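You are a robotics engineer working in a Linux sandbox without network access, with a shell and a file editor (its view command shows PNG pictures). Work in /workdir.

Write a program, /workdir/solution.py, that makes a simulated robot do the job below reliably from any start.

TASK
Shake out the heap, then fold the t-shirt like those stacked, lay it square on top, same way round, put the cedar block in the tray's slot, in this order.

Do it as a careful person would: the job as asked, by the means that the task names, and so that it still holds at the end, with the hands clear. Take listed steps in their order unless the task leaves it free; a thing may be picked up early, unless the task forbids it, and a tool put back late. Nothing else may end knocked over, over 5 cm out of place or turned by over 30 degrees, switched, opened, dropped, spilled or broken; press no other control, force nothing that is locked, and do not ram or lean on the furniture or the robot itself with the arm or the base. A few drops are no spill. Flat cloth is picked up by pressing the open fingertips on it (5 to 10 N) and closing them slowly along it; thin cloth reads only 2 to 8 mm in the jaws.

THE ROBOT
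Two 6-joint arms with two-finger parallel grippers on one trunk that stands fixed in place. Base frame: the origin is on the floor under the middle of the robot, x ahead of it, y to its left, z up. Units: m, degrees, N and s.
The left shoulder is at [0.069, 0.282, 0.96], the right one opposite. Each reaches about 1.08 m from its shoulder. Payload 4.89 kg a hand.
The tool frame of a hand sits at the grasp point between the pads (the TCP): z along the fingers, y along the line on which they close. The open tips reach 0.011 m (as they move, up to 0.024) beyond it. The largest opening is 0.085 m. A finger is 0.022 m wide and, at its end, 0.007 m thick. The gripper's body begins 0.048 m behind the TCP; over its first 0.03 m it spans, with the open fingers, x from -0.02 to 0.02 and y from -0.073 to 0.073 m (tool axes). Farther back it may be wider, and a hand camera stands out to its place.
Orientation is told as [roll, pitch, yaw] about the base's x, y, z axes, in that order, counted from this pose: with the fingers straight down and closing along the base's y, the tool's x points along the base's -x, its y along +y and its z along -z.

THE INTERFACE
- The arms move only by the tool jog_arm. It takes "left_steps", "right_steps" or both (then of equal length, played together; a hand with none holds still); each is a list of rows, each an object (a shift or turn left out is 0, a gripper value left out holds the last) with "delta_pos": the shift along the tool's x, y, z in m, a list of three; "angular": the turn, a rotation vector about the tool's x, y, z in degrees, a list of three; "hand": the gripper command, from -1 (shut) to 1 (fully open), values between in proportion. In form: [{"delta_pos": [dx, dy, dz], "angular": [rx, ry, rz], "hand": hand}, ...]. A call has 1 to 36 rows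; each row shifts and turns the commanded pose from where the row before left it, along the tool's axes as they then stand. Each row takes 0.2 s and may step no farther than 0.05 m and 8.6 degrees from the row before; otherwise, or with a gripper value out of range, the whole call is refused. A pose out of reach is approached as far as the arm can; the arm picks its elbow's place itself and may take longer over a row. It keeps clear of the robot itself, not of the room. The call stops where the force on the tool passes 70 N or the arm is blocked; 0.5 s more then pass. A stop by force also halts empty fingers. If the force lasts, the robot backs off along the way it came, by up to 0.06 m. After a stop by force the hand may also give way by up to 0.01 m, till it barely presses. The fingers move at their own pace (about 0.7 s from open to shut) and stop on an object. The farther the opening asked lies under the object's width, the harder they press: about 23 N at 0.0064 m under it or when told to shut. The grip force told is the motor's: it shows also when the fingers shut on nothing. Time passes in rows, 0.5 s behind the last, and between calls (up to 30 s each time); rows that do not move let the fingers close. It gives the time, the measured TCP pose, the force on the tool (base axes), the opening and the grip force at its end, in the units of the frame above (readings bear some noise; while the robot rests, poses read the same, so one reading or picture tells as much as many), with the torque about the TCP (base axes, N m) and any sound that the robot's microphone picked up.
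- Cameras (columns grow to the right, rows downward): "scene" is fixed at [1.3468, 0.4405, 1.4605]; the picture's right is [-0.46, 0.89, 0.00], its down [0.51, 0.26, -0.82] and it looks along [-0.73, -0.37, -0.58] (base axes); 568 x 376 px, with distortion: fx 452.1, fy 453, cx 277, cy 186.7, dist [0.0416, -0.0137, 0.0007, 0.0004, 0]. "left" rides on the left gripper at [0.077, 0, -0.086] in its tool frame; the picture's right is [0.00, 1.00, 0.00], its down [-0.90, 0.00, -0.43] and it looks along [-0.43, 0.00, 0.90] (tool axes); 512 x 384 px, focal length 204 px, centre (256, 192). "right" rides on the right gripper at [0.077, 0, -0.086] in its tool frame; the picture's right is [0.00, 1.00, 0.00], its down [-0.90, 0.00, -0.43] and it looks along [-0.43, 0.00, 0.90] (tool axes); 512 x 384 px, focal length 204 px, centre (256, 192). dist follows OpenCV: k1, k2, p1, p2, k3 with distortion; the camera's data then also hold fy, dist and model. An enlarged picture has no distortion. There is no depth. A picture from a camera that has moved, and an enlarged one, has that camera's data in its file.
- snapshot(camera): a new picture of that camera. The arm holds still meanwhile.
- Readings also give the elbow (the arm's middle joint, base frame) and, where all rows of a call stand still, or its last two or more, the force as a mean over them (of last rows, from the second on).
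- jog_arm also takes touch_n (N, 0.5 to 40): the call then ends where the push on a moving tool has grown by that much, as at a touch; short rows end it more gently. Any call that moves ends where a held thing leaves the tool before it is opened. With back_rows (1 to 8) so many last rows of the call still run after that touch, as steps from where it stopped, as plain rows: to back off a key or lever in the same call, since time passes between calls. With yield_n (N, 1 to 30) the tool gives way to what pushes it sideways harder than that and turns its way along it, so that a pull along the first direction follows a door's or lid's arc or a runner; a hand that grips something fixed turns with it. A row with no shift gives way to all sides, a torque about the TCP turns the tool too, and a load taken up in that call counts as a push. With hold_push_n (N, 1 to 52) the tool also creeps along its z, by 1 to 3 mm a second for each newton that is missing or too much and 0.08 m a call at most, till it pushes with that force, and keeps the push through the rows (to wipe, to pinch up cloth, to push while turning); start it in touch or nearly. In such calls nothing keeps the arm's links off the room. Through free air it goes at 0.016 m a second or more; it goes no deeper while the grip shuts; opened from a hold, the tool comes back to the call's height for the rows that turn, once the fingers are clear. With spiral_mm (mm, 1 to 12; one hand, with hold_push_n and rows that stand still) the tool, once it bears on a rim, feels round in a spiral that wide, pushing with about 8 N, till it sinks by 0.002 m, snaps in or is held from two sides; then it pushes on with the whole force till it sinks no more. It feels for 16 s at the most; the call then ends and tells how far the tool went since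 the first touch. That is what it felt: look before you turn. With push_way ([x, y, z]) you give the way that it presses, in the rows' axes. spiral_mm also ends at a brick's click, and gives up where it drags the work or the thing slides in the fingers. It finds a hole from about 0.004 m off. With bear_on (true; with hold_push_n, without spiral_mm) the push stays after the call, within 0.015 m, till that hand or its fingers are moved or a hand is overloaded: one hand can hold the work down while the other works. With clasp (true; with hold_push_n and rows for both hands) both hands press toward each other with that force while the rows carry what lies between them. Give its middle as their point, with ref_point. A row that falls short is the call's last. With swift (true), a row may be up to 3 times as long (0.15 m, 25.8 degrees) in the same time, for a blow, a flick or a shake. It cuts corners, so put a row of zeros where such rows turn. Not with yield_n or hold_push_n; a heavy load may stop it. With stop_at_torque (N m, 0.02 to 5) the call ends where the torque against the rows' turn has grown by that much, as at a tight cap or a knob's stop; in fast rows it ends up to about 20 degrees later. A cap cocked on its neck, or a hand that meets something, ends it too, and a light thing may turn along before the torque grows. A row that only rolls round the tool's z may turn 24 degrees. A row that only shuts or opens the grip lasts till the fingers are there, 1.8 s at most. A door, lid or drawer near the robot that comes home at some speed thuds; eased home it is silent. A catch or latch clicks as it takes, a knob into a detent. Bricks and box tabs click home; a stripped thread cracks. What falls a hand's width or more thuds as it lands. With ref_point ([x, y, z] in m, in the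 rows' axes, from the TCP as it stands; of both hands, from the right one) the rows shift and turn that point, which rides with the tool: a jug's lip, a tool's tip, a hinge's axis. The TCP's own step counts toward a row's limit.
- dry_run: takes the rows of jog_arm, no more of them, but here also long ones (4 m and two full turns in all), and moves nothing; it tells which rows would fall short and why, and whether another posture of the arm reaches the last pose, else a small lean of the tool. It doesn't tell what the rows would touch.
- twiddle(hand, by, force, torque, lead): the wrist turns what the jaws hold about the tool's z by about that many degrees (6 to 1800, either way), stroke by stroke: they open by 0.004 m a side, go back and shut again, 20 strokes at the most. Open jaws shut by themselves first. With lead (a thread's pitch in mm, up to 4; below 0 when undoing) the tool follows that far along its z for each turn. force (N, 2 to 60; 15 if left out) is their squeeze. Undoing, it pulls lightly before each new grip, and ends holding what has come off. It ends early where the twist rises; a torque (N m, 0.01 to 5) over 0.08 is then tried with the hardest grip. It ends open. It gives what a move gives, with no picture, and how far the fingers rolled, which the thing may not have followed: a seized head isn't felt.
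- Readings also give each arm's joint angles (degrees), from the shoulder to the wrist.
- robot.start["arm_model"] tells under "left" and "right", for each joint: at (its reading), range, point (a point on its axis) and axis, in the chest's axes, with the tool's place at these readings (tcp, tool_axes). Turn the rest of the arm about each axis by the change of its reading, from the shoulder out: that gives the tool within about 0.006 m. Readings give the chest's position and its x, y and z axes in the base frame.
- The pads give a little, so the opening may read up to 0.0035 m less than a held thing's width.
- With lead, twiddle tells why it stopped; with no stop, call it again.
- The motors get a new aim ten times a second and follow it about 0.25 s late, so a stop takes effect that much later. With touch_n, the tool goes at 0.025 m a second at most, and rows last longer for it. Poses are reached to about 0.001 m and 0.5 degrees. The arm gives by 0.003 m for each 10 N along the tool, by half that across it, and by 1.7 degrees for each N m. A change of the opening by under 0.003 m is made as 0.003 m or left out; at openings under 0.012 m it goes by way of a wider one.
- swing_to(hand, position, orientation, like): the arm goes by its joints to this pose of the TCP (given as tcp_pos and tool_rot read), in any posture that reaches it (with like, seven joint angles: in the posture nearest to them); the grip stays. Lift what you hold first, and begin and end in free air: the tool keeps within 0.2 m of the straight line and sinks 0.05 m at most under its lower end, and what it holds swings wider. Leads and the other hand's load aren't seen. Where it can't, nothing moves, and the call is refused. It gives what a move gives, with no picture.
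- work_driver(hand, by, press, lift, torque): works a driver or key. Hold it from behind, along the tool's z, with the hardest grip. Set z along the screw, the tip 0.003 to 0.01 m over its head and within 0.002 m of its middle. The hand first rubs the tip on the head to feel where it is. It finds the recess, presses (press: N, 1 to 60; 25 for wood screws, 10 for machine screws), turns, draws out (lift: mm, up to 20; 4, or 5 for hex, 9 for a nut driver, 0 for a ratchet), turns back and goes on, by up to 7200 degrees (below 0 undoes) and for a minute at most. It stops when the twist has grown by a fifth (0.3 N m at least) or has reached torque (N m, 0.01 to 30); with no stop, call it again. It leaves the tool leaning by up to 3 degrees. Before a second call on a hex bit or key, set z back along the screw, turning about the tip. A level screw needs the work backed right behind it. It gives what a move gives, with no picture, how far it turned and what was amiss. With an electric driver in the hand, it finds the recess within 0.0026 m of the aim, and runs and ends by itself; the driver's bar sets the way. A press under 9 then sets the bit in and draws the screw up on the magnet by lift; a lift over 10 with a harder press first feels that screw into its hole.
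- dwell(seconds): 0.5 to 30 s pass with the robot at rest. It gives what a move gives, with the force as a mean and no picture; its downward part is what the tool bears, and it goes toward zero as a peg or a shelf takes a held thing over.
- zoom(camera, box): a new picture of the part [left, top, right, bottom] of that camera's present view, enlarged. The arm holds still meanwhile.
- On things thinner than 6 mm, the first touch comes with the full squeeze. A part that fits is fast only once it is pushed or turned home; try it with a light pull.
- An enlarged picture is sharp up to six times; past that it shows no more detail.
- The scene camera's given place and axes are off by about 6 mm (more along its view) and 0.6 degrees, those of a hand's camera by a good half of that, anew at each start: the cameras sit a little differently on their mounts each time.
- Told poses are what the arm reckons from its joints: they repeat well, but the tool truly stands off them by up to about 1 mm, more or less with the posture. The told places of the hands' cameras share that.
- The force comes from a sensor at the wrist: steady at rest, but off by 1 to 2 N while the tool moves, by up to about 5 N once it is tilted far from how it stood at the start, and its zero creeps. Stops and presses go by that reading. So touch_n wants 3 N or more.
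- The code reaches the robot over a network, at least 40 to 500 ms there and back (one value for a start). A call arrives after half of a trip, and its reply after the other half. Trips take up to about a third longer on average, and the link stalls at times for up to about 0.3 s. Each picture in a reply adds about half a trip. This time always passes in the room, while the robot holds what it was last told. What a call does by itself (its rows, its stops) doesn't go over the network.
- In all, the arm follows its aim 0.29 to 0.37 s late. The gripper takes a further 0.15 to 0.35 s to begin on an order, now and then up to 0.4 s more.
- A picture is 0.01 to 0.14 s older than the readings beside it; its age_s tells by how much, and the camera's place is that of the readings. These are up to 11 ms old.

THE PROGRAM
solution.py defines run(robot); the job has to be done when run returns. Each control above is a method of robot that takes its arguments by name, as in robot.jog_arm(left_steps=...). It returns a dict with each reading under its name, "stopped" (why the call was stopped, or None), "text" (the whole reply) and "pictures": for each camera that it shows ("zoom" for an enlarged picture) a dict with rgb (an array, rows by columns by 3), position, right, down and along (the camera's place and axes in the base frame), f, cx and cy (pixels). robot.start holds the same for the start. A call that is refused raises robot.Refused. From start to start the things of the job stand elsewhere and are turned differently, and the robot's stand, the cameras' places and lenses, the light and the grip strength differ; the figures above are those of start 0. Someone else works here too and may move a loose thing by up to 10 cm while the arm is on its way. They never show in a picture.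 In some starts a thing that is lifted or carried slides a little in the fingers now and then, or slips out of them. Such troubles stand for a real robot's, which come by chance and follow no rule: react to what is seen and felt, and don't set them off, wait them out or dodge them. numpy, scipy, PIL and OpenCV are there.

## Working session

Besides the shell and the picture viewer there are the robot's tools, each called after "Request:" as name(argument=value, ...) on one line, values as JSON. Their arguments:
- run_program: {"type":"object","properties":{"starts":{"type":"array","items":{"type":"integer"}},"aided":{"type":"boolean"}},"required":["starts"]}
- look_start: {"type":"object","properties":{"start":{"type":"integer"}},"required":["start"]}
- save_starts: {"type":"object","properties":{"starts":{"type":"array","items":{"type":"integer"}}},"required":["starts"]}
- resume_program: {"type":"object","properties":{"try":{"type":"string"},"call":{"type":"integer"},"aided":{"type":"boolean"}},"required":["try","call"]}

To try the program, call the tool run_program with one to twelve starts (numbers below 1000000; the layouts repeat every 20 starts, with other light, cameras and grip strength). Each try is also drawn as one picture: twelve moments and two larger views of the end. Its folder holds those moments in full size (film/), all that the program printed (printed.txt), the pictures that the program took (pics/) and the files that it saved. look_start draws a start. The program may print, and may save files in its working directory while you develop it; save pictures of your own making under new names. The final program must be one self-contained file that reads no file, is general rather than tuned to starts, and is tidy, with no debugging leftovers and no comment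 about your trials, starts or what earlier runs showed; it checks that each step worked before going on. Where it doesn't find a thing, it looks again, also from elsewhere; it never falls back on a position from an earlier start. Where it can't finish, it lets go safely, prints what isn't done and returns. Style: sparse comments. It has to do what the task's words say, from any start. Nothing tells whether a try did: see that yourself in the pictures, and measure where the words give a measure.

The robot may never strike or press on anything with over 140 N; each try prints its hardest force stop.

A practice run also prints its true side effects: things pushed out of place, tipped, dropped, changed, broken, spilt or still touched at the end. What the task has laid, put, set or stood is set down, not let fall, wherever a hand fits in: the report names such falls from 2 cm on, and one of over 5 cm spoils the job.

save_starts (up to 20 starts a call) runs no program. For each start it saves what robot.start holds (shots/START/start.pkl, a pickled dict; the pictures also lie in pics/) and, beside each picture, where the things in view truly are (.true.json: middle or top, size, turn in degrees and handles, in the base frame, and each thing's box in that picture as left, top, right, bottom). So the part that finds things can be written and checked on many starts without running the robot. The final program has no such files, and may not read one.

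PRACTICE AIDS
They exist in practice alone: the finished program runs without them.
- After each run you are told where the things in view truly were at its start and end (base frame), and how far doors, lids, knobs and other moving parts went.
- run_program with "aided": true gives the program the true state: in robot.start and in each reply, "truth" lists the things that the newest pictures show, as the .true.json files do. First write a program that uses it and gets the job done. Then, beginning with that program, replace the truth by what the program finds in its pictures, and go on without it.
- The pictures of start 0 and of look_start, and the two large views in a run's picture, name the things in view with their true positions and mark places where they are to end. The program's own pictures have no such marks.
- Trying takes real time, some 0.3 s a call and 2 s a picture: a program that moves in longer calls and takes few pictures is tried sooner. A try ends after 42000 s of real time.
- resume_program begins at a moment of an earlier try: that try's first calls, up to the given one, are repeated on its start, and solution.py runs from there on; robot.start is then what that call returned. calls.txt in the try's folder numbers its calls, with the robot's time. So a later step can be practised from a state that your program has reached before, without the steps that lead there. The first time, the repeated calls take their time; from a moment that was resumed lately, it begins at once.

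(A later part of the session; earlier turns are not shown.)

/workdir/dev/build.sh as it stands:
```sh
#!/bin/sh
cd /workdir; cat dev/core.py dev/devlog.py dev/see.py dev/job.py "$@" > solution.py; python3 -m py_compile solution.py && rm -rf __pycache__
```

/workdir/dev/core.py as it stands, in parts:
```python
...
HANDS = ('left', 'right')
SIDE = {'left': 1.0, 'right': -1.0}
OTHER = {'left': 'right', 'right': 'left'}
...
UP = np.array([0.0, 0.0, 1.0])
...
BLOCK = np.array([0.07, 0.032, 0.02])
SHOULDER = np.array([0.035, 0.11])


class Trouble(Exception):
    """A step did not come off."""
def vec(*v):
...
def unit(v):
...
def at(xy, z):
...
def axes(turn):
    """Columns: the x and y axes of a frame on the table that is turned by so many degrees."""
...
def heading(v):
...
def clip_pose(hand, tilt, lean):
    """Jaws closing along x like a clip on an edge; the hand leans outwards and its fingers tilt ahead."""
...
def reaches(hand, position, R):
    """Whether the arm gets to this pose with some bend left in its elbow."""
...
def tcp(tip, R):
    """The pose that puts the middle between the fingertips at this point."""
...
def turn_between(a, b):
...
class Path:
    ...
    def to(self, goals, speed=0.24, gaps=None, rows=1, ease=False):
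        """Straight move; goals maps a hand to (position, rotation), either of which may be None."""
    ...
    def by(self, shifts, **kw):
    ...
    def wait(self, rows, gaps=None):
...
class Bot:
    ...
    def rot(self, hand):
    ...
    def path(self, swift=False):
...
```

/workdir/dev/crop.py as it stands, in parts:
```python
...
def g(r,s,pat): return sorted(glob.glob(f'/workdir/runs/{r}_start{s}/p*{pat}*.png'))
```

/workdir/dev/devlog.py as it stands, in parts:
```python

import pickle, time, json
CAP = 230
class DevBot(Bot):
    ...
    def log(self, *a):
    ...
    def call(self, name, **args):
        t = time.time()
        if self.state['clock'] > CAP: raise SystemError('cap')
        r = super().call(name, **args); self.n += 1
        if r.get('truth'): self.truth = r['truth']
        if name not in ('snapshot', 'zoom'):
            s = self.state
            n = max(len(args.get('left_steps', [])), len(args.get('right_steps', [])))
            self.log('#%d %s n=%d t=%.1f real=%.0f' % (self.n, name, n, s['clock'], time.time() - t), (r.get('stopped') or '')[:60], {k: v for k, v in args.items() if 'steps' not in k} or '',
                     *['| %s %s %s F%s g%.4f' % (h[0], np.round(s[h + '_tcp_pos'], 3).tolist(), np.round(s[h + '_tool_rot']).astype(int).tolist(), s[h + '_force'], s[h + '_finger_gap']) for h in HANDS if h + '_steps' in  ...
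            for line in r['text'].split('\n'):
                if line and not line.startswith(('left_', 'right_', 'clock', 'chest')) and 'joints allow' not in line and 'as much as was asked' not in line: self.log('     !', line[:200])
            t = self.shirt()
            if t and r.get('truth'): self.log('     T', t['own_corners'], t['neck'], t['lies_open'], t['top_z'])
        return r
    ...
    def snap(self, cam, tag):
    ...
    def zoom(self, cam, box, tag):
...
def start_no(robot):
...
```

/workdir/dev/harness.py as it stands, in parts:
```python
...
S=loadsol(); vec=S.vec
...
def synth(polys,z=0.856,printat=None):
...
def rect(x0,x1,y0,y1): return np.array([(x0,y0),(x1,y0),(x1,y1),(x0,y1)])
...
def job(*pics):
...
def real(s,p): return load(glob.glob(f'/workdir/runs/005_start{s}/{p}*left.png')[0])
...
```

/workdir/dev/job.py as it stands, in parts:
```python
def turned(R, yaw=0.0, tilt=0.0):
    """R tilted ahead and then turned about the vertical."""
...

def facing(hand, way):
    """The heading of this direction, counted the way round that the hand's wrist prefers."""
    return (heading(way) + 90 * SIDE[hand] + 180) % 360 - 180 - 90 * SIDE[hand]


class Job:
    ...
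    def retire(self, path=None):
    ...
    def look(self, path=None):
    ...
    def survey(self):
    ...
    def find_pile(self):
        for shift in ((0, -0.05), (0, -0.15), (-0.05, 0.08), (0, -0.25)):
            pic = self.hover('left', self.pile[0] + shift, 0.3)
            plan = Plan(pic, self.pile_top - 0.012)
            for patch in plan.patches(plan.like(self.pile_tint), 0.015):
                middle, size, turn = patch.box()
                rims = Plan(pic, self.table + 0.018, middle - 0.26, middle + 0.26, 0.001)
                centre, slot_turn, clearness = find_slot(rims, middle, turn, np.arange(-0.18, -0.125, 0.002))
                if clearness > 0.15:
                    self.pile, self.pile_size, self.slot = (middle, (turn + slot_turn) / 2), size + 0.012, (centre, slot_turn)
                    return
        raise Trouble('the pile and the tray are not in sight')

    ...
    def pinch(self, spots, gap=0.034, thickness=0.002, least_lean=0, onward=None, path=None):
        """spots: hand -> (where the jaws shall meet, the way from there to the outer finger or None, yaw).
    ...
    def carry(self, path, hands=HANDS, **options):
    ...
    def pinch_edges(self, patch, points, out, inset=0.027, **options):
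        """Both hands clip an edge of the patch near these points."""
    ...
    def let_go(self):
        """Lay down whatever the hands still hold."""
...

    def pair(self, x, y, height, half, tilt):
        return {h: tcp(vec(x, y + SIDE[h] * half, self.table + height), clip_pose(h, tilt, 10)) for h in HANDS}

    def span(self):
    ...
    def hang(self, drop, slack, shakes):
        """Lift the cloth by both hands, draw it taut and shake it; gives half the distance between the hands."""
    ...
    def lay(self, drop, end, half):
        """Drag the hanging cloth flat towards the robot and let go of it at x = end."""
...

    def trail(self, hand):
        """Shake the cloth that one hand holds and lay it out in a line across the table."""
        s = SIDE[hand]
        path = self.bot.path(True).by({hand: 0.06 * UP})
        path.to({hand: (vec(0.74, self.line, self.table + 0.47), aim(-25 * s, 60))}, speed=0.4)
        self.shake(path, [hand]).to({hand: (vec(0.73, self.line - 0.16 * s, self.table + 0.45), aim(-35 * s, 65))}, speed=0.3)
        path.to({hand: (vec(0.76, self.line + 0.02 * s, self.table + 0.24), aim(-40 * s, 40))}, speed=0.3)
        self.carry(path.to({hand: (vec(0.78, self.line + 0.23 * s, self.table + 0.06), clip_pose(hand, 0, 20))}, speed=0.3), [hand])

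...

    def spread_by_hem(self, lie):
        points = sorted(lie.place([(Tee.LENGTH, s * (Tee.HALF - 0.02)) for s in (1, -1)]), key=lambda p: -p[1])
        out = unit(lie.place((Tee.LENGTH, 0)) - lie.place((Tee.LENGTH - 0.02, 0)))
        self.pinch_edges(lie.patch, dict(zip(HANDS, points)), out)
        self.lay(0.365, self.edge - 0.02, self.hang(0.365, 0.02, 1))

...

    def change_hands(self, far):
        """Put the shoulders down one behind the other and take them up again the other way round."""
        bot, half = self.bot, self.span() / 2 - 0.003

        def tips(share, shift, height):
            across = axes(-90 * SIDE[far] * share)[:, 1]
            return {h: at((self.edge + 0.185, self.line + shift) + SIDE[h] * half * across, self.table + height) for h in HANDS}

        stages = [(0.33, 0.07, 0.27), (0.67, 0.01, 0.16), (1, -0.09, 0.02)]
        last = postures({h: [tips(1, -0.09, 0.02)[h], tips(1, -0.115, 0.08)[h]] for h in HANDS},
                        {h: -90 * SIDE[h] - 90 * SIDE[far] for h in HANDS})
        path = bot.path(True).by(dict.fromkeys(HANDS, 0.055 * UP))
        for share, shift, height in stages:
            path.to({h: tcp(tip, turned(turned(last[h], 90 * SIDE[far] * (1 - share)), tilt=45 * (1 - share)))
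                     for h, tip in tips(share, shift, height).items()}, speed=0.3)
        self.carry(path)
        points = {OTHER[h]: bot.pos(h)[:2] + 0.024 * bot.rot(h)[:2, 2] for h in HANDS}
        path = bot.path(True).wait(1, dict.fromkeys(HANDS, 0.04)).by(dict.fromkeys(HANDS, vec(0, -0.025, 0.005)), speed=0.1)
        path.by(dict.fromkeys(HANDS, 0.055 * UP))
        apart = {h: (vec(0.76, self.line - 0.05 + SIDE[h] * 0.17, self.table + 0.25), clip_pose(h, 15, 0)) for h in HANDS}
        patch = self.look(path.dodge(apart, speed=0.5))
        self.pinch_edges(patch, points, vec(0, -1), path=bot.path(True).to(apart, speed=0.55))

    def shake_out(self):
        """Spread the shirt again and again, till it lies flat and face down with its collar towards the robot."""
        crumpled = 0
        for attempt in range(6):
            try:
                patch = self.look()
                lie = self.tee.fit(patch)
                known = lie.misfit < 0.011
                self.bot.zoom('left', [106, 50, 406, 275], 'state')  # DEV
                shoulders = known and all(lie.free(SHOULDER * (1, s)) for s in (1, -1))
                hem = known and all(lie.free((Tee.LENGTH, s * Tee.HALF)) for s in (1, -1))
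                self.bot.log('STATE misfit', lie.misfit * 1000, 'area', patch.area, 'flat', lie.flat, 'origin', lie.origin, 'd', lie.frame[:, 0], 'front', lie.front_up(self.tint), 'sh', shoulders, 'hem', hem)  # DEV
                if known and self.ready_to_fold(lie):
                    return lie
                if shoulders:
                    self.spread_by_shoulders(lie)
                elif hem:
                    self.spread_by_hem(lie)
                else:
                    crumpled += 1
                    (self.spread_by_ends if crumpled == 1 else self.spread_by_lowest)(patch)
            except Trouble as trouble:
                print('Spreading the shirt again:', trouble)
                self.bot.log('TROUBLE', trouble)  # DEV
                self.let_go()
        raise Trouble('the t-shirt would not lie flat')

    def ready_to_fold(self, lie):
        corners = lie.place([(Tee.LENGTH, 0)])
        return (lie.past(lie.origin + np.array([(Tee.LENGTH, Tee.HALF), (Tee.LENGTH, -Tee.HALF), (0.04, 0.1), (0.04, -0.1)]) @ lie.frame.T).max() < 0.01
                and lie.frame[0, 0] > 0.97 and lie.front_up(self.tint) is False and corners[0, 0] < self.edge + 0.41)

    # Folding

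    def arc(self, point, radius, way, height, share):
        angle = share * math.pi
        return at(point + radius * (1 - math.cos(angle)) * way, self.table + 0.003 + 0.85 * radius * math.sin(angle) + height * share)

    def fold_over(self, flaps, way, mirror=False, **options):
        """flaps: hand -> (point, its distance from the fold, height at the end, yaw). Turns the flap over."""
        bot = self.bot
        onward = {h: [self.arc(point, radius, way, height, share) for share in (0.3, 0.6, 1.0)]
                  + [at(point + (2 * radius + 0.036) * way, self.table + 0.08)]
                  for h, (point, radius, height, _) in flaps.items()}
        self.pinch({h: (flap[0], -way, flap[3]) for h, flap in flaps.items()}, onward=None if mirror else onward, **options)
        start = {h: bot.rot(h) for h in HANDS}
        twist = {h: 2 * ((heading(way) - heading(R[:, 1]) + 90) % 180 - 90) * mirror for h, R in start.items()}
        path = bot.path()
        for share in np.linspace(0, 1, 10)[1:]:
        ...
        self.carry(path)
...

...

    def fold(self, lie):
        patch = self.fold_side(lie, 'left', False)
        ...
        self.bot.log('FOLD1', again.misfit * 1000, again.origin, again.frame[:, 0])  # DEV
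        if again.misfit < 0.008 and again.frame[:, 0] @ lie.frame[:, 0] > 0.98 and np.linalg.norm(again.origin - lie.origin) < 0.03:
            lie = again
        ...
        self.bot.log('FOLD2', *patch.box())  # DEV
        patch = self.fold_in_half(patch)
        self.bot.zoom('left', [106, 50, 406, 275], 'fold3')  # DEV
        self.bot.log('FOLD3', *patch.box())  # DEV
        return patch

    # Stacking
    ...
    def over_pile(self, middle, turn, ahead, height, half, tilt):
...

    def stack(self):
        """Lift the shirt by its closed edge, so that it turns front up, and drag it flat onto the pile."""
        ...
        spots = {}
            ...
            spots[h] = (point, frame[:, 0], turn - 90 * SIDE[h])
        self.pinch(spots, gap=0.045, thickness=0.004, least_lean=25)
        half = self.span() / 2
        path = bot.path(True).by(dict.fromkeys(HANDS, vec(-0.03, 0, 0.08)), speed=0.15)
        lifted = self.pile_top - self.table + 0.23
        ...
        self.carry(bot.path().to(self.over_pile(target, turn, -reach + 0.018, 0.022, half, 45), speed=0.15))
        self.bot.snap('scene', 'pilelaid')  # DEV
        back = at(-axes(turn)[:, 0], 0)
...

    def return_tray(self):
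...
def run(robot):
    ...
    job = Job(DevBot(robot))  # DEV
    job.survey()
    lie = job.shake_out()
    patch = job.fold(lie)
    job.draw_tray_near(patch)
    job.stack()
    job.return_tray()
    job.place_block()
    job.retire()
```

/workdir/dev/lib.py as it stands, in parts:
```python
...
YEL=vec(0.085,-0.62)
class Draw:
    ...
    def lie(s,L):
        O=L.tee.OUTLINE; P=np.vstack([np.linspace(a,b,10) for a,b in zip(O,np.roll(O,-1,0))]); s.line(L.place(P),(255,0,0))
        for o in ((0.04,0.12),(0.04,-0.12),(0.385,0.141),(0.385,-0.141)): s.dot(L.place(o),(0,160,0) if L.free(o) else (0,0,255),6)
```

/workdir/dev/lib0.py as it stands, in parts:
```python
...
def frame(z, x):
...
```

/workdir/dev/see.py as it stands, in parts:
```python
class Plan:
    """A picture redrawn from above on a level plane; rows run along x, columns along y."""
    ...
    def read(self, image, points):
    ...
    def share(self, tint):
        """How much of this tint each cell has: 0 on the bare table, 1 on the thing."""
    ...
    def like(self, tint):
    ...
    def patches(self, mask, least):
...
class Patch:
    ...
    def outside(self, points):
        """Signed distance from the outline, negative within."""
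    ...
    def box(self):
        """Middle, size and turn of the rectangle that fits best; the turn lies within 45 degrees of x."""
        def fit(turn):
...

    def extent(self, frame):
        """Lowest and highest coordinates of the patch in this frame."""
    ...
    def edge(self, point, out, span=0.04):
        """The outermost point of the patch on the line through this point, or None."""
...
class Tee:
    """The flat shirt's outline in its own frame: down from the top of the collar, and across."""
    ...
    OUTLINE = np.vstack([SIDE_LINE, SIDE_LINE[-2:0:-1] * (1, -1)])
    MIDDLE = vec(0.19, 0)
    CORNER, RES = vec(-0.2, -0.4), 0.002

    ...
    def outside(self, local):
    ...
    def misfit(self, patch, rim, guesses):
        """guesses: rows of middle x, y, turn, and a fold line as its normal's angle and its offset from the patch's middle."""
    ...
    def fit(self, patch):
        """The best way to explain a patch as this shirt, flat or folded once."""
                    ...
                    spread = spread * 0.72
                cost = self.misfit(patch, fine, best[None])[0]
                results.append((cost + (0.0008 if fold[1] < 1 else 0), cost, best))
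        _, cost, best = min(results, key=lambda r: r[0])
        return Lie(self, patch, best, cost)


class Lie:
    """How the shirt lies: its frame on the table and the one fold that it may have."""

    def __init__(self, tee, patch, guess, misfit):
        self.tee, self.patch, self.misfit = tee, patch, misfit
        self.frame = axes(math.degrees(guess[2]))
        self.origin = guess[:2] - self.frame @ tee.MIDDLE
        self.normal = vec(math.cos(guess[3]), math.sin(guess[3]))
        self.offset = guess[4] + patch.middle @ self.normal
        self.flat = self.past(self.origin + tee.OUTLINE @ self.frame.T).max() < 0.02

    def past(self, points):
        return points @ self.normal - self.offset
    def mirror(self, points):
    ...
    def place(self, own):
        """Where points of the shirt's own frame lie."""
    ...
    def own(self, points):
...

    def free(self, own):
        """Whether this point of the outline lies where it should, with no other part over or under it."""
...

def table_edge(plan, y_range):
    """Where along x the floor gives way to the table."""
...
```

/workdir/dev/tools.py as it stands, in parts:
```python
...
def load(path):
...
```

```bash
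cd /workdir/dev; python3 - <<'E'
s=open('see.py').read()
s=s.replace('''    MIDDLE = vec(0.19, 0)
''','''    MIDDLE, PRINT = vec(0.19, 0), vec(0.12, 0)
    HEM, SHOULDERS, SIDES, CUFFS = (np.array([(u, v), (u, -v)]) for u, v in ((LENGTH, HALF), (0.035, 0.11), (0.27, HALF), (0.107, 0.227)))
''')
s=s.replace('''                cost = self.misfit(patch, fine, best[None])[0]
                results.append((cost + (0.0008 if fold[1] < 1 else 0), cost, best))
        _, cost, best = min(results, key=lambda r: r[0])
        return Lie(self, patch, best, cost)
''','''                results.append(Lie(self, patch, best, self.misfit(patch, fine, best[None])[0], fold[1] == 1))
        flat = [lie for lie in results if lie.flat and lie.misfit < 0.011 and lie.off(self.HEM, self.SHOULDERS, self.SIDES) < 0.016]
        return min(flat or [lie for lie in results if not lie.flat] or results, key=lambda lie: lie.misfit)
''')
a=s.index('class Lie:'); b=s.index('    def past(')
s=s[:a]+'''class Lie:
    """How the shirt lies: its frame on the table and the one fold that it may have."""

    def __init__(self, tee, patch, guess, misfit, flat):
        self.tee, self.patch, self.misfit, self.flat = tee, patch, misfit, flat
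        self.frame = axes(math.degrees(guess[2]))
        self.origin = guess[:2] - self.frame @ tee.MIDDLE
        self.normal = vec(math.cos(guess[3]), math.sin(guess[3]))
        self.offset = guess[4] + patch.middle @ self.normal

'''+s[b:]
a=s.index('    def free(self'); b=s.index('def table_edge')
s=s[:a]+'''    def off(self, *own):
        """How far these points of the outline lie from the outline that is seen, at most."""
        return np.abs(self.patch.outside(self.place(np.vstack(own)))).max()

    def single(self, own):
        """Whether these points have no other part of the shirt over or under them."""
        points = self.place(own)
        twin = np.maximum(self.tee.outside(self.own(points)), self.tee.outside(self.own(self.mirror(points))))
        return ((twin > 0.012) & (self.past(points) < -0.015)).all()

    def free(self, own):
        return self.misfit < 0.011 and self.single(own) and self.off(own) < 0.018

    def front_up(self, tint):
        """Whether the body lies front up, going by the print on the chest; None if that is covered."""
        steps = np.arange(-0.028, 0.03, 0.004)
        points = self.place(self.tee.PRINT + np.array(list(itertools.product(steps, steps))))
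        points = points[self.past(points) < -0.012]
        shows = (self.patch.plan.read(self.patch.plan.share(tint), points) < 0.45).sum() > 0.2 * len(points)
        if self.past(self.origin + self.frame @ self.tee.PRINT) > 0:
            return not shows
        return bool(shows) if shows or self.single(self.tee.PRINT[None]) else None


'''+s[b:]
open('see.py','w').write(s)
s=open('core.py').read()
s=s.replace("SHOULDER = np.array([0.035, 0.11])\n","")
open('core.py','w').write(s)
s=open('lib.py').read()
s=s.replace("d.dot","d.dot").replace("L.free(o)","L.free(np.array([o]))")
open('lib.py','w').write(s)
E
python3 - <<'E'
from lib import *
from crop import *
tee=Tee()
for s in (0,1,2,3,7,8):
    for f in g('009',s,'state_zleft'):
        n=int(os.path.basename(f)[1:3]); c=load(g('009',s,'%02d_look'%(n-1))[0]); P=Plan(c,0.856); p=P.patches(P.like(YEL),0.003)[0]; t=time.time(); L=tee.fit(p)
        print(s,n,'%.1f'%(L.misfit*1000),L.flat,L.origin,L.frame[:,0],'front',L.front_up(YEL),'hem',L.free(tee.HEM),'sh',L.free(tee.SHOULDERS),'off %.0f %.0f %.0f'%tuple(1000*L.off(x) for x in (tee.HEM,tee.SIDES,tee.CUFFS)),'%.1fs'%(time.time()-t))
for lean in (10,20,25,30):
    print(lean,[(y,next((t for t in range(-10,60,5) if all(reaches('right',*tcp(vec(*p),clip_pose('right',t,lean))) for p in ((0.985,y,0.872),(1.005,y,0.88),(0.99,y,0.93)))),None)) for y in (-0.085,-0.06)], next((t for t in range(-10,60,5) if all(reaches('left',*tcp(vec(*p),clip_pose('left',t,lean))) for p in ((0.985,0.185,0.872),(1.005,0.185,0.88),(0.99,0.185,0.93))))))
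E
```

```text
0 6 33.2 True [ 0.681 -0.225] [0.294 0.956] front True hem False sh False off 109 129 273 0.1s
0 9 5.1 False [0.521 0.054] [ 0.994 -0.107] front True hem True sh False off 6 3 19 0.4s
0 12 3.9 False [0.95 0.05] [-1.     0.022] front False hem False sh True off 5 5 5 0.5s
0 16 5.4 False [0.602 0.059] [ 1.    -0.005] front False hem True sh False off 3 5 26 0.5s
1 6 32.6 True [1.137 0.163] [-0.996 -0.085] front True hem False sh False off 104 131 290 0.1s
1 9 4.6 False [0.472 0.062] [0.999 0.041] front False hem True sh False off 5 9 6 0.4s
1 12 3.8 False [0.937 0.06 ] [-1.    -0.028] front True hem False sh True off 5 3 9 0.5s
1 15 6.3 True [0.599 0.036] [0.999 0.036] front False hem True sh True off 5 2 47 0.3s
2 6 32.5 True [ 0.684 -0.231] [0.266 0.964] front True hem False sh False off 113 131 276 0.1s
2 9 3.5 False [0.486 0.017] [ 1.    -0.001] front True hem True sh False off 2 5 25 0.4s
2 12 4.9 False [0.942 0.05 ] [-1.     0.005] front False hem False sh True off 5 3 15 0.5s
2 16 9.9 True [0.601 0.045] [ 1.    -0.002] front False hem True sh True off 6 1 70 0.4s
2 19 9.9 True [0.595 0.06 ] [ 1.   -0.03] front False hem True sh True off 5 3 37 0.3s
2 22 9.2 True [0.595 0.053] [ 1.   -0.03] front False hem True sh True off 6 3 43 0.3s
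3 6 33.3 True [ 0.678 -0.225] [0.292 0.956] front True hem False sh False off 110 130 274 0.1s
3 9 3.1 False [0.49  0.083] [ 0.986 -0.165] front True hem True sh False off 3 3 15 0.4s
3 12 4.7 False [0.948 0.053] [-1.    -0.015] front False hem False sh True off 5 3 9 0.5s
3 16 7.6 True [0.601 0.054] [1.    0.026] front False hem True sh True off 3 3 44 0.4s
7 6 32.8 True [1.141 0.171] [-0.995 -0.103] front True hem False sh False off 107 131 289 0.1s
7 9 4.7 False [0.487 0.05 ] [0.997 0.075] front False hem True sh False off 6 7 20 0.4s
7 12 4.9 False [0.953 0.05 ] [-1.    -0.008] front True hem False sh True off 1 1 14 0.5s
7 15 5.0 True [0.614 0.045] [0.999 0.045] front False hem True sh True off 3 3 40 0.3s
8 6 32.8 True [0.716 0.186] [-0.065 -0.998] front True hem False sh False off 300 225 271 0.1s
8 9 5.6 False [0.494 0.048] [0.982 0.189] front False hem True sh False off 3 7 48 0.4s
8 12 3.5 False [0.943 0.033] [-0.999  0.035] front True hem False sh True off 7 5 10 0.5s
8 15 9.4 True [0.602 0.038] [1.    0.019] front False hem True sh True off 15 7 55 0.3s
10 [(-0.085, 25), (-0.06, 25)] 15
20 [(-0.085, 20), (-0.06, 25)] 15
25 [(-0.085, 20), (-0.06, 20)] 15
30 [(-0.085, 20), (-0.06, 20)] 15
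```

```bash
cd /workdir/dev; python3 - <<'E'
s=open('job.py').read()
s=s.replace('''    def pair(self, x, y, height, half, tilt):
        return {h: tcp(vec(x, y + SIDE[h] * half, self.table + height), clip_pose(h, tilt, 10)) for h in HANDS}
''','''    def pair(self, x, y, height, half, tilt, lean=10):
        return {h: tcp(vec(x, y + SIDE[h] * half, self.table + height), clip_pose(h, tilt, lean)) for h in HANDS}
''')
s=s.replace('''    def trail(self, hand):''','''    def lay_ahead(self, drop, half):
        """Draw the hanging shirt onto the table over its edge, and let go when its lower end has come up."""
        path = self.bot.path(True).to(self.pair(self.edge - 0.06, self.line, drop + 0.03, half, 25, 15), speed=0.3, ease=True)
        path.wait(1).to(self.pair(self.edge - 0.04, self.line, drop, half, 25, 15), speed=0.2)
        self.carry(path.to(self.pair(self.edge + drop + 0.012, self.line, 0.016, half, 25, 20), speed=0.28))
        self.bot.snap('scene', 'ahead')  # DEV
        path = self.bot.path(True).wait(1, dict.fromkeys(HANDS, 0.03))
        path.by(dict.fromkeys(HANDS, vec(0.02, 0, 0.004)), speed=0.08).by(dict.fromkeys(HANDS, vec(-0.015, 0, 0.055)))
        self.retire(path)

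    def trail(self, hand):''')
a=s.index('    def spread_by_hem'); b=s.index('    def change_hands')
s=s[:a]+'''    def take_edge(self, lie, own, down):
        """Clip the hem or the shoulders; tells whether that edge was the far one."""
        out = unit(lie.place((own[0, 0] + 0.01 * down, 0)) - lie.place((own[0, 0] - 0.01 * down, 0)))
        left, right = sorted(lie.place(own), key=lambda p: -p[1])
        self.pinch_edges(lie.patch, {'left': left, 'right': right}, out)
        return out[0] * (left - right)[1] > out[1] * (left - right)[0]

    def spread_by_hem(self, lie):
        """Lift the shirt by its hem and lay it face down with its collar towards the robot."""
        far = self.take_edge(lie, Tee.HEM - (0, 0.02) * np.sign(Tee.HEM), 1)
        if lie.front_up(self.tint) == far:
            self.change_hands('left' if far else 'right')
        self.lay_ahead(0.365, self.hang(0.365, 0.02, 1))

    def spread_by_shoulders(self, lie):
        self.take_edge(lie, Tee.SHOULDERS, -1)
        self.lay(0.335, self.edge + 0.045, self.hang(0.335, 0.02, 1))

'''+s[b:]
s=s.replace('"""Put the shoulders down one behind the other and take them up again the other way round."""','"""Put the two grips down one behind the other and take them up again the other way round."""')
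a=s.index('    def shake_out'); b=s.index('    # Folding')
s=s[:a]+'''    def shake_out(self):
        """Spread the shirt again and again, till it lies flat and face down with its collar towards the robot."""
        crumpled = nearly = 0
        for _ in range(10):
            try:
                patch = self.look()
                lie = self.tee.fit(patch)
                self.bot.zoom('left', [106, 40, 406, 265], 'state')  # DEV
                self.bot.log('STATE misfit', lie.misfit * 1000, 'area', patch.area, 'flat', lie.flat, 'origin', lie.origin, 'd', lie.frame[:, 0], 'front', lie.front_up(self.tint), 'sh', lie.free(Tee.SHOULDERS), 'hem', lie.free(Tee.HEM), 'off', vec(*[lie.off(x) for x in (Tee.HEM, Tee.SIDES, Tee.CUFFS)]))  # DEV
                if self.ready_to_fold(lie):
                    nearly += 1
                    if nearly > 1 or (lie.off(Tee.CUFFS) < 0.025 and lie.off(Tee.HEM, Tee.SIDES) < 0.011):
                        return lie
                if lie.free(Tee.HEM):
                    self.spread_by_hem(lie)
                elif lie.free(Tee.SHOULDERS):
                    self.spread_by_shoulders(lie)
                else:
                    crumpled += 1
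                    (self.spread_by_ends if crumpled == 1 else self.spread_by_lowest)(patch)
            except Trouble as trouble:
                print('Spreading the shirt again:', trouble)
                self.bot.log('TROUBLE', trouble)  # DEV
                self.let_go()
        raise Trouble('the t-shirt would not lie flat')

    def ready_to_fold(self, lie):
        hem = lie.place((Tee.LENGTH, 0))
        return (lie.flat and lie.misfit < 0.011 and lie.frame[0, 0] > 0.98 and lie.front_up(self.tint) is False
                and abs(hem[0] - self.edge - 0.39) < 0.02 and abs(hem[1] - self.line) < 0.05)

'''+s[b:]
a=s.index('    def fold_over'); b=s.index('    def fold(self')
s=s[:a]+'''    def fold_over(self, flaps, way, finish, **options):
        """flaps: hand -> (point, its distance from the fold, height at the end, yaw). Turns the flap over;
        finish gives a hand's last rotation from its first."""
        bot = self.bot
        self.pinch({h: (flap[0], -way, flap[3]) for h, flap in flaps.items()}, **options)
        start = {h: bot.rot(h) for h in HANDS}
        path = bot.path()
        for share in np.linspace(0, 1, 10)[1:]:
            path.to({h: tcp(self.arc(point, radius, way, height, share), blend(start[h], finish(h, start[h]), share))
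                     for h, (point, radius, height, _) in flaps.items()}, speed=0.17)
        self.carry(path)
        self.bot.snap('scene', 'over')  # DEV
        path = bot.path(True)
        for gap in (0.015, 0.03):
            path.by(dict.fromkeys(HANDS, at(0.008 * way, 0)), gaps=dict.fromkeys(HANDS, gap))
        path.wait(1, dict.fromkeys(HANDS, 0.03)).by(dict.fromkeys(HANDS, at(0.025 * way, 0.004)), speed=0.08)
        return self.look(path.by(dict.fromkeys(HANDS, 0.05 * UP)))

    def fold_side(self, lie, hand, second):
        """This hand takes the hem corner on its own side, the other one the sleeve."""
        out = SIDE[hand] * lie.frame[:, 1]
        half = self.pile_size[1] / 2
        flaps = {}
        for h, down, inset, width, height in ((hand, Tee.LENGTH - 0.02, 0.024, half - V['taper'], 0.014),
                                              (OTHER[hand], V['down'], 0.03, half - 0.002, 0.028 if second else 0.02)):
            spine = lie.origin + down * lie.frame[:, 0]
            found = lie.patch.edge(spine + 0.16 * out, out, 0.08)
            if found is None:
                raise Trouble('the side of the shirt is not where it was expected')
            point = found - inset * out
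            flaps[h] = (point, (point - spine) @ out - (width + 0.005), height, heading(lie.frame[:, 0]))
        onward = {h: [self.arc(point, radius, -out, height, share) for share in (0.3, 0.6, 1.0)]
                  + [at(point - (2 * radius + 0.04) * out, self.table + 0.08)] for h, (point, radius, height, _) in flaps.items()}
        roll = Rotation.from_rotvec(SIDE[hand] * V['roll'] * at(lie.frame[:, 0], 0), degrees=True).as_matrix()
        return self.fold_over(flaps, -out, lambda h, R: R if h == hand else roll @ R, gap=0.032, least_lean=15, onward=onward)

    def fold_in_half(self, patch):
        _, _, turn = patch.box()
        frame = axes(turn)
        (top, _), (bottom, _) = patch.extent(frame)
        local = patch.points @ frame
        sides = np.percentile(local[(local[:, 0] > bottom - 0.04), 1], [99, 1])
        fold = top + self.pile_size[0] - 0.01
        flaps = {}
        for h, side in zip(HANDS, sides):
            across = sides.mean() + SIDE[h] * max(0.042, np.ptp(sides) / 2 - 0.027)
            point = patch.edge(frame @ (bottom, across), frame[:, 0]) - 0.027 * frame[:, 0]
            flaps[h] = (point, point @ frame[:, 0] - fold, 0.034, turn - 75 * SIDE[h])
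        return self.fold_over(flaps, -frame[:, 0], lambda h, R: turned(clip_pose(h, 40, 28), turn), gap=0.04, thickness=0.004, least_lean=25)

'''+s[b:]
s=s.replace("if again.misfit < 0.008 and again.frame","if not again.flat and again.misfit < 0.008 and again.frame")
s=s.replace('''def facing(hand, way):''','''def blend(a, b, share):
    return a @ Rotation.from_rotvec(share * turn_between(a, b), degrees=True).as_matrix()


V = dict(taper=0.018, down=0.12, roll=35, speed=1.0)  # DEV


def facing(hand, way):''')
a=s.index("        path = bot.path(True).by(dict.fromkeys(HANDS, vec(-0.03, 0, 0.08)), speed=0.15)"); b=s.index("        self.bot.snap('scene', 'pilelaid')")
s=s[:a]+'''        path = bot.path(True).by(dict.fromkeys(HANDS, vec(-0.03, 0, 0.08)), speed=0.15 * V['speed'])
        lifted = self.pile_top - self.table + 0.22
        path.to({h: tcp(at(middle + frame @ (-0.03, SIDE[h] * half), self.table + lifted), turned(clip_pose(h, 40, 25), turn))
                 for h in HANDS}, speed=0.2 * V['speed'])
        target, turn = self.pile
        reach = self.pile_size[0] / 2
        path.to(self.over_pile(target, turn, 0.03, 0.22, half, 55), speed=0.2 * V['speed'], ease=True)
        path.to(self.over_pile(target, turn, reach + 0.012, 0.185, half, 62), speed=0.12 * V['speed'])
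        if V['speed'] == 1:  # DEV
            self.carry(path.wait(1))  # DEV
            self.bot.snap('scene', 'pilehang')  # DEV
            path = bot.path()  # DEV
        self.carry(path.wait(1).to(self.over_pile(target, turn, -reach + 0.018, 0.022, half, 45), speed=0.15 * V['speed']))
'''+s[b:]
s=s.replace('''    job.survey()
    lie =''','''    V.update({0: dict(taper=0.018), 1: dict(taper=0.026, down=0.105), 2: dict(taper=0.026), 3: dict(taper=0.026, speed=1.7, roll=45, down=0.105),  # DEV
              7: dict(taper=0.018, speed=1.7, roll=45), 8: dict(taper=0.018, down=0.105)}.get(start_no(robot), {}))  # DEV
    job.survey()
    lie =''')
s=s.replace('''    job.stack()
    job.return_tray()''','''    job.stack()
    return  # DEV
    job.return_tray()''')
open('job.py','w').write(s)
s=open('devlog.py').read()
s=s.replace("CAP = 230","CAP = 245")
s=s.replace("if self.state['clock'] > CAP: raise SystemError('cap')","if self.state['clock'] > CAP: print('cap'); sys.stdout.flush(); os._exit(0)").replace("import pickle, time, json","import pickle, time, json, os, sys")
s=s.replace("            if t and r.get('truth'): self.log(","            if t and r.get('truth') and t['own_corners'] != getattr(self, 'was', 0): self.was = t['own_corners']; self.log(")
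open('devlog.py','w').write(s)
E
cat > t10.py <<'E'
from harness import *
def case(name,pics,f):
    print('==',name); J,F=job(*pics)
    try: f(J)
    except S.Trouble as e: print('TROUBLE',e)
    print('   t=%.1f calls=%d'%(F.t,F.n))
def r9(s,n,r='009'): return load(glob.glob(f'/workdir/runs/{r}_start{s}/p{n:02d}_look*.png')[0])
lie=lambda J:J.tee.fit(J.look())
side=synth([tee((0.785,0.32),-90)])
case('hem',[r9(1,8)],lambda J:J.spread_by_hem(lie(J)))
case('hem swap',[r9(3,8),side],lambda J:J.spread_by_hem(lie(J)))
case('hem again',[r9(1,14)],lambda J:J.spread_by_hem(lie(J)))
case('hem again swap',[synth([tee((0.61,0.05),0)],printat=(0.73,0.05)),side],lambda J:J.spread_by_hem(lie(J)))
case('hem near swap',[synth([tee((0.99,0.05),180)]),side],lambda J:J.spread_by_hem(lie(J)))
case('diag',[real(1,'p12')],lambda J:J.spread_by_shoulders(lie(J)))
for taper,roll,down in ((0.018,35,0.12),(0.026,45,0.105)):
  for x,y,a in ((0.605,0.05,0),(0.62,0.03,3),(0.6,0.08,-3)):
    S.V.update(taper=taper,roll=roll,down=down)
    O=S.Tee.OUTLINE; w=0.09-taper; lim=0.088+(w-0.088)*(O[:,0]-0.12)/0.245
    H=O.copy(); H[:,1]=np.minimum(O[:,1],lim); H2=H.copy(); H2[:,1]=np.maximum(H[:,1],-lim)
    P=lambda Q: synth([vec(x,y)+Q@S.axes(a).T])
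    case('fold',[P(O),P(H),P(H2),P(rect(0,0.2,-0.088,0.088))],lambda J:J.fold(lie(J)))
def st(J):
    J.pile=(vec(0.73,0.35),6.0); J.stack()
for S.V['speed'] in (1.0,1.7): case('stack',[synth([rect(0.605,0.805,-0.038,0.138)])],st)
E
./build.sh; timeout 500 python3 t10.py
```

```text
== hem
   postures {'left': ([0.84, 0.2], 'want', -88, 'yaw', -88, 'lean', 0), 'right': ([0.85, -0.04], 'want', 92, 'yaw', -268, 'lean', 0)}
   t=19.8 calls=9
== hem swap
   postures {'left': ([0.88, 0.14], 'want', -99, 'yaw', -99, 'lean', 0), 'right': ([0.84, -0.1], 'want', 81, 'yaw', 81, 'lean', 0)}
   postures {'left': ([0.9, -0.04], 'want', -180, 'yaw', -180, 'lean', -25), 'right': ([0.67, -0.04], 'want', 0, 'yaw', 0, 'lean', 25)}
   postures {'right': ([0.9, -0.06], 'want', 180, 'yaw', -180, 'lean', -10), 'left': ([0.67, -0.06], 'want', 0, 'yaw', 0, 'lean', 5)}
   t=34.4 calls=13
== hem again
   postures {'left': ([0.97, 0.17], 'want', -88, 'yaw', -73, 'lean', 25), 'right': ([0.98, -0.07], 'want', 92, 'yaw', 62, 'lean', 30)}
   t=20.0 calls=9
== hem again swap
   postures {'left': ([0.99, 0.17], 'want', -90, 'yaw', -75, 'lean', 35), 'right': ([0.99, -0.07], 'want', 90, 'yaw', 60, 'lean', 30)}
   postures {'left': ([0.9, -0.04], 'want', -180, 'yaw', -180, 'lean', -25), 'right': ([0.67, -0.04], 'want', 0, 'yaw', 0, 'lean', 25)}
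   postures {'right': ([0.9, -0.06], 'want', 180, 'yaw', -180, 'lean', -10), 'left': ([0.67, -0.06], 'want', 0, 'yaw', 0, 'lean', 5)}
   t=35.0 calls=13
== hem near swap
   postures {'left': ([0.62, 0.17], 'want', -90, 'yaw', -90, 'lean', 0), 'right': ([0.61, -0.07], 'want', 90, 'yaw', 90, 'lean', 0)}
   postures {'left': ([0.67, -0.04], 'want', 0, 'yaw', 0, 'lean', 5), 'right': ([0.9, -0.04], 'want', 180, 'yaw', -180, 'lean', -10)}
   postures {'right': ([0.67, -0.06], 'want', 0, 'yaw', 0, 'lean', 15), 'left': ([0.9, -0.06], 'want', -180, 'yaw', -180, 'lean', -20)}
   t=34.4 calls=13
== diag
   postures {'left': ([0.86, 0.08], 'want', -122, 'yaw', -122, 'lean', 0), 'right': ([0.75, -0.1], 'want', 58, 'yaw', 58, 'lean', 0)}
   t=19.4 calls=9
== fold
   postures {'left': ([0.97, 0.18], 'want', 0, 'yaw', 0, 'lean', 25), 'right': ([0.72, 0.25], 'want', 0, 'yaw', 15, 'lean', 35)}
FOLD1 1.218035277249583 [0.606 0.048] [1.    0.001]
   postures {'right': ([0.97, -0.08], 'want', 0, 'yaw', 45, 'lean', 35), 'left': ([0.73, -0.15], 'want', 0, 'yaw', 0, 'lean', 25)}
FOLD2 [0.806 0.045] [0.372 0.179] -3.5
   postures {'left': ([0.99, 0.09], 'want', -78, 'yaw', -64, 'lean', 30), 'right': ([0.98, 0.0], 'want', 72, 'yaw', 57, 'lean', 35)}
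FOLD3 [0.706 0.05 ] [0.202 0.178] 0.0
   t=35.8 calls=14
== fold
   postures {'left': ([0.98, 0.18], 'want', 3, 'yaw', -12, 'lean', 25), 'right': ([0.73, 0.24], 'want', 3, 'yaw', 3, 'lean', 30)}
FOLD1 1.1601316339992074 [0.621 0.028] [0.999 0.052]
   postures {'right': ([0.99, -0.08], 'want', 3, 'yaw', 33, 'lean', 35), 'left': ([0.75, -0.17], 'want', 3, 'yaw', -12, 'lean', 40)}
FOLD2 [0.821 0.035] [0.372 0.18 ] -0.5
   postures {'left': ([1.0, 0.09], 'want', -76, 'yaw', -60, 'lean', 35), 'right': ([1.0, 0.0], 'want', 74, 'yaw', 44, 'lean', 35)}
FOLD3 [0.72  0.035] [0.202 0.179] 3.0
   t=35.8 calls=14
== fold
   postures {'left': ([0.97, 0.19], 'want', -3, 'yaw', -18, 'lean', 20), 'right': ([0.73, 0.28], 'want', -3, 'yaw', 12, 'lean', 30)}
FOLD1 1.115283442506714 [0.6   0.079] [ 0.999 -0.052]
   postures {'right': ([0.96, -0.07], 'want', -3, 'yaw', 42, 'lean', 35), 'left': ([0.71, -0.13], 'want', -3, 'yaw', -3, 'lean', 20)}
FOLD2 [0.801 0.074] [0.372 0.178] 0.5
   postures {'left': ([0.98, 0.11], 'want', -74, 'yaw', -60, 'lean', 25), 'right': ([0.98, 0.02], 'want', 76, 'yaw', 60, 'lean', 35)}
FOLD3 [0.7   0.075] [0.202 0.179] -3.0
   t=36.2 calls=14
== fold
   postures {'left': ([0.97, 0.18], 'want', 0, 'yaw', 0, 'lean', 25), 'right': ([0.71, 0.26], 'want', 0, 'yaw', 15, 'lean', 30)}
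FOLD1 1.091334564846396 [0.606 0.048] [ 1. -0.]
   postures {'right': ([0.97, -0.08], 'want', 0, 'yaw', 30, 'lean', 35), 'left': ([0.71, -0.16], 'want', 0, 'yaw', 0, 'lean', 35)}
FOLD2 [0.805 0.059] [0.37  0.181] 5.5
   postures {'left': ([0.98, 0.09], 'want', -70, 'yaw', -54, 'lean', 25), 'right': ([0.99, 0.01], 'want', 80, 'yaw', 50, 'lean', 35)}
FOLD3 [0.706 0.05 ] [0.202 0.178] 0.0
   t=37.2 calls=14
== fold
   postures {'left': ([0.98, 0.18], 'want', 3, 'yaw', 3, 'lean', 30), 'right': ([0.71, 0.24], 'want', 3, 'yaw', 3, 'lean', 40)}
FOLD1 1.094439091853042 [0.621 0.029] [0.999 0.05 ]
   postures {'right': ([0.99, -0.08], 'want', 3, 'yaw', 48, 'lean', 40), 'left': ([0.74, -0.17], 'want', 3, 'yaw', 3, 'lean', 25)}
FOLD2 [0.819 0.049] [0.371 0.18 ] 8.5
   postures {'left': ([1.0, 0.09], 'want', -66, 'yaw', -66, 'lean', 35), 'right': ([1.0, 0.01], 'want', 84, 'yaw', 54, 'lean', 40)}
FOLD3 [0.72  0.035] [0.202 0.179] 3.0
   t=37.0 calls=14
== fold
   postures {'left': ([0.97, 0.19], 'want', -3, 'yaw', -18, 'lean', 25), 'right': ([0.72, 0.28], 'want', -3, 'yaw', 12, 'lean', 30)}
FOLD1 1.032253959351774 [0.599 0.078] [ 0.999 -0.05 ]
   postures {'right': ([0.96, -0.07], 'want', -3, 'yaw', 27, 'lean', 35), 'left': ([0.69, -0.13], 'want', -3, 'yaw', -3, 'lean', 35)}
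FOLD2 [0.8   0.078] [0.371 0.181] 2.5
   postures {'left': ([0.98, 0.1], 'want', -72, 'yaw', -58, 'lean', 25), 'right': ([0.98, 0.02], 'want', 78, 'yaw', 62, 'lean', 40)}
FOLD3 [0.7   0.075] [0.202 0.179] -3.0
   t=37.0 calls=14
== stack
   postures {'left': ([0.8, 0.11], 'want', -90, 'yaw', -90, 'lean', 25), 'right': ([0.8, -0.01], 'want', 90, 'yaw', 90, 'lean', 25)}
STACKED [0.695 0.062] [0.172 0.15 ] 0.0 (array([0.73, 0.35]), 6.0)
   t=19.8 calls=8
== stack
   postures {'left': ([0.8, 0.11], 'want', -90, 'yaw', -90, 'lean', 25), 'right': ([0.8, -0.01], 'want', 90, 'yaw', 90, 'lean', 25)}
STACKED [0.695 0.062] [0.172 0.15 ] 0.0 (array([0.73, 0.35]), 6.0)
   t=16.2 calls=7
```

```bash
cd /workdir/dev; python3 - <<'E'
s=open('see.py').read()
s=s.replace('''    def extent(self, frame):''','''    def lengthwise(self):
        """The heading of the patch's long axis, counted away from the robot."""
        way = np.linalg.eigh(np.cov(self.points.T))[1][:, 1]
        return heading(way * np.sign(way[0]))

    def extent(self, frame):''')
open('see.py','w').write(s)
s=open('job.py').read()
s=s.replace("return self.look(path.by(dict.fromkeys(HANDS, 0.05 * UP)))","return self.look(path.by(dict.fromkeys(HANDS, vec(-0.025, 0, 0.05))))")
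s=s.replace("[at(point - (2 * radius + 0.04) * out, self.table + 0.08)]","[at(point - (2 * radius + 0.04) * out, self.table + 0.025)]")
s=s.replace("((hand, Tee.LENGTH - 0.02, 0.024, half - V['taper'], 0.014)","((hand, Tee.LENGTH - 0.028, 0.024, half - V['taper'], 0.014)")
s=s.replace('''    def fold_in_half(self, patch):
        _, _, turn = patch.box()
''','''    def fold_in_half(self, patch, turn):
''')
s=s.replace('''        patch = self.fold_in_half(patch)
''','''        turn = patch.lengthwise()
        patch = self.fold_in_half(patch, turn)
''')
s=s.replace('''        self.bot.log('FOLD3', *patch.box())  # DEV
        return patch
''','''        self.bot.log('FOLD3', *patch.box(), turn)  # DEV
        return patch, turn
''')
s=s.replace("    def stack(self):","    def stack(self, turn):")
a=s.index("        middle, size, turn = patch.box()\n        frame = axes(turn)\n        half = size[1]"); b=s.index("        self.pinch(spots, gap=0.045, thickness=0.004, least_lean=25)")
s=s[:a]+'''        frame = axes(turn)
        local = patch.points @ frame
        middle = frame @ (patch.extent(frame)[:, 0].mean(), local[:, 1].mean())
        half = np.ptp(np.percentile(local[local[:, 0] > middle @ frame[:, 0] + 0.03, 1], [2, 98])) / 2 - 0.025
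        edges = {h: patch.edge(middle + frame @ (0.1, SIDE[h] * half), frame[:, 0]) for h in HANDS}
        ahead = np.mean([(edge - middle) @ frame[:, 0] for edge in edges.values()]) - 0.028
        spots = {h: (middle + frame @ (ahead, SIDE[h] * half), frame[:, 0], turn - 90 * SIDE[h]) for h in HANDS}
'''+s[b:]
s=s.replace("    patch = job.fold(lie)\n","    patch, turn = job.fold(lie)\n").replace("    job.stack()\n","    job.stack(turn)\n")
open('job.py','w').write(s)
E
sed -i 's/J.stack()/J.stack(0.0)/' t10.py; ./build.sh; timeout 500 python3 t10.py | sed -n '/== fold/,$p' | grep -v "FOLD1\|FOLD2\|t="
```

```text
== fold
   postures {'left': ([0.96, 0.18], 'want', 0, 'yaw', 0, 'lean', 20), 'right': ([0.72, 0.25], 'want', 0, 'yaw', 15, 'lean', 25)}
   postures {'right': ([0.96, -0.08], 'want', 0, 'yaw', 45, 'lean', 30), 'left': ([0.73, -0.15], 'want', 0, 'yaw', 0, 'lean', 25)}
   postures {'left': ([0.99, 0.1], 'want', -75, 'yaw', -60, 'lean', 30), 'right': ([0.98, 0.01], 'want', 75, 'yaw', 60, 'lean', 40)}
FOLD3 [0.706 0.05 ] [0.202 0.178] 0.0 0.13872151310228312
== fold
   postures {'left': ([0.97, 0.18], 'want', 3, 'yaw', 3, 'lean', 25), 'right': ([0.73, 0.24], 'want', 3, 'yaw', 3, 'lean', 40)}
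   postures {'right': ([0.98, -0.09], 'want', 3, 'yaw', 48, 'lean', 35), 'left': ([0.75, -0.17], 'want', 3, 'yaw', 3, 'lean', 30)}
   postures {'left': ([1.0, 0.1], 'want', -72, 'yaw', -57, 'lean', 30), 'right': ([1.0, 0.01], 'want', 78, 'yaw', 48, 'lean', 40)}
FOLD3 [0.72  0.035] [0.202 0.179] 3.0 3.0310715899019196
== fold
   postures {'left': ([0.96, 0.19], 'want', -3, 'yaw', -18, 'lean', 15), 'right': ([0.73, 0.28], 'want', -3, 'yaw', 12, 'lean', 30)}
   postures {'right': ([0.95, -0.07], 'want', -3, 'yaw', 27, 'lean', 30), 'left': ([0.71, -0.13], 'want', -3, 'yaw', -3, 'lean', 35)}
   postures {'left': ([0.98, 0.1], 'want', -78, 'yaw', -63, 'lean', 30), 'right': ([0.98, 0.01], 'want', 72, 'yaw', 57, 'lean', 35)}
FOLD3 [0.7   0.075] [0.202 0.179] -3.0 -3.137501015281744
== fold
   postures {'left': ([0.96, 0.18], 'want', 0, 'yaw', 0, 'lean', 25), 'right': ([0.71, 0.26], 'want', 0, 'yaw', 15, 'lean', 30)}
   postures {'right': ([0.96, -0.08], 'want', 0, 'yaw', 30, 'lean', 30), 'left': ([0.71, -0.16], 'want', 0, 'yaw', 0, 'lean', 30)}
   postures {'left': ([0.98, 0.09], 'want', -75, 'yaw', -60, 'lean', 30), 'right': ([0.99, 0.01], 'want', 75, 'yaw', 60, 'lean', 40)}
FOLD3 [0.706 0.05 ] [0.202 0.178] 0.0 0.09317304426983551
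== fold
   postures {'left': ([0.97, 0.18], 'want', 3, 'yaw', -12, 'lean', 25), 'right': ([0.71, 0.24], 'want', 3, 'yaw', 3, 'lean', 30)}
   postures {'right': ([0.98, -0.09], 'want', 3, 'yaw', 48, 'lean', 35), 'left': ([0.74, -0.17], 'want', 3, 'yaw', 3, 'lean', 25)}
   postures {'left': ([1.0, 0.09], 'want', -72, 'yaw', -57, 'lean', 30), 'right': ([1.0, 0.01], 'want', 78, 'yaw', 48, 'lean', 40)}
FOLD3 [0.72  0.035] [0.202 0.179] 3.0 2.8959934748025566
== fold
   postures {'left': ([0.96, 0.19], 'want', -3, 'yaw', -18, 'lean', 25), 'right': ([0.72, 0.28], 'want', -3, 'yaw', 12, 'lean', 30)}
   postures {'right': ([0.95, -0.07], 'want', -3, 'yaw', 27, 'lean', 30), 'left': ([0.69, -0.13], 'want', -3, 'yaw', -3, 'lean', 30)}
   postures {'left': ([0.98, 0.1], 'want', -78, 'yaw', -63, 'lean', 30), 'right': ([0.98, 0.02], 'want', 72, 'yaw', 57, 'lean', 35)}
FOLD3 [0.7   0.075] [0.202 0.179] -3.0 -3.2143913792283136
== stack
   postures {'left': ([0.8, 0.11], 'want', -90, 'yaw', -90, 'lean', 25), 'right': ([0.8, -0.01], 'want', 90, 'yaw', 90, 'lean', 25)}
STACKED [0.695 0.062] [0.172 0.15 ] 0.0 (array([0.73, 0.35]), 6.0)
== stack
   postures {'left': ([0.8, 0.11], 'want', -90, 'yaw', -90, 'lean', 25), 'right': ([0.8, -0.01], 'want', 90, 'yaw', 90, 'lean', 25)}
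STACKED [0.695 0.062] [0.172 0.15 ] 0.0 (array([0.73, 0.35]), 6.0)
```

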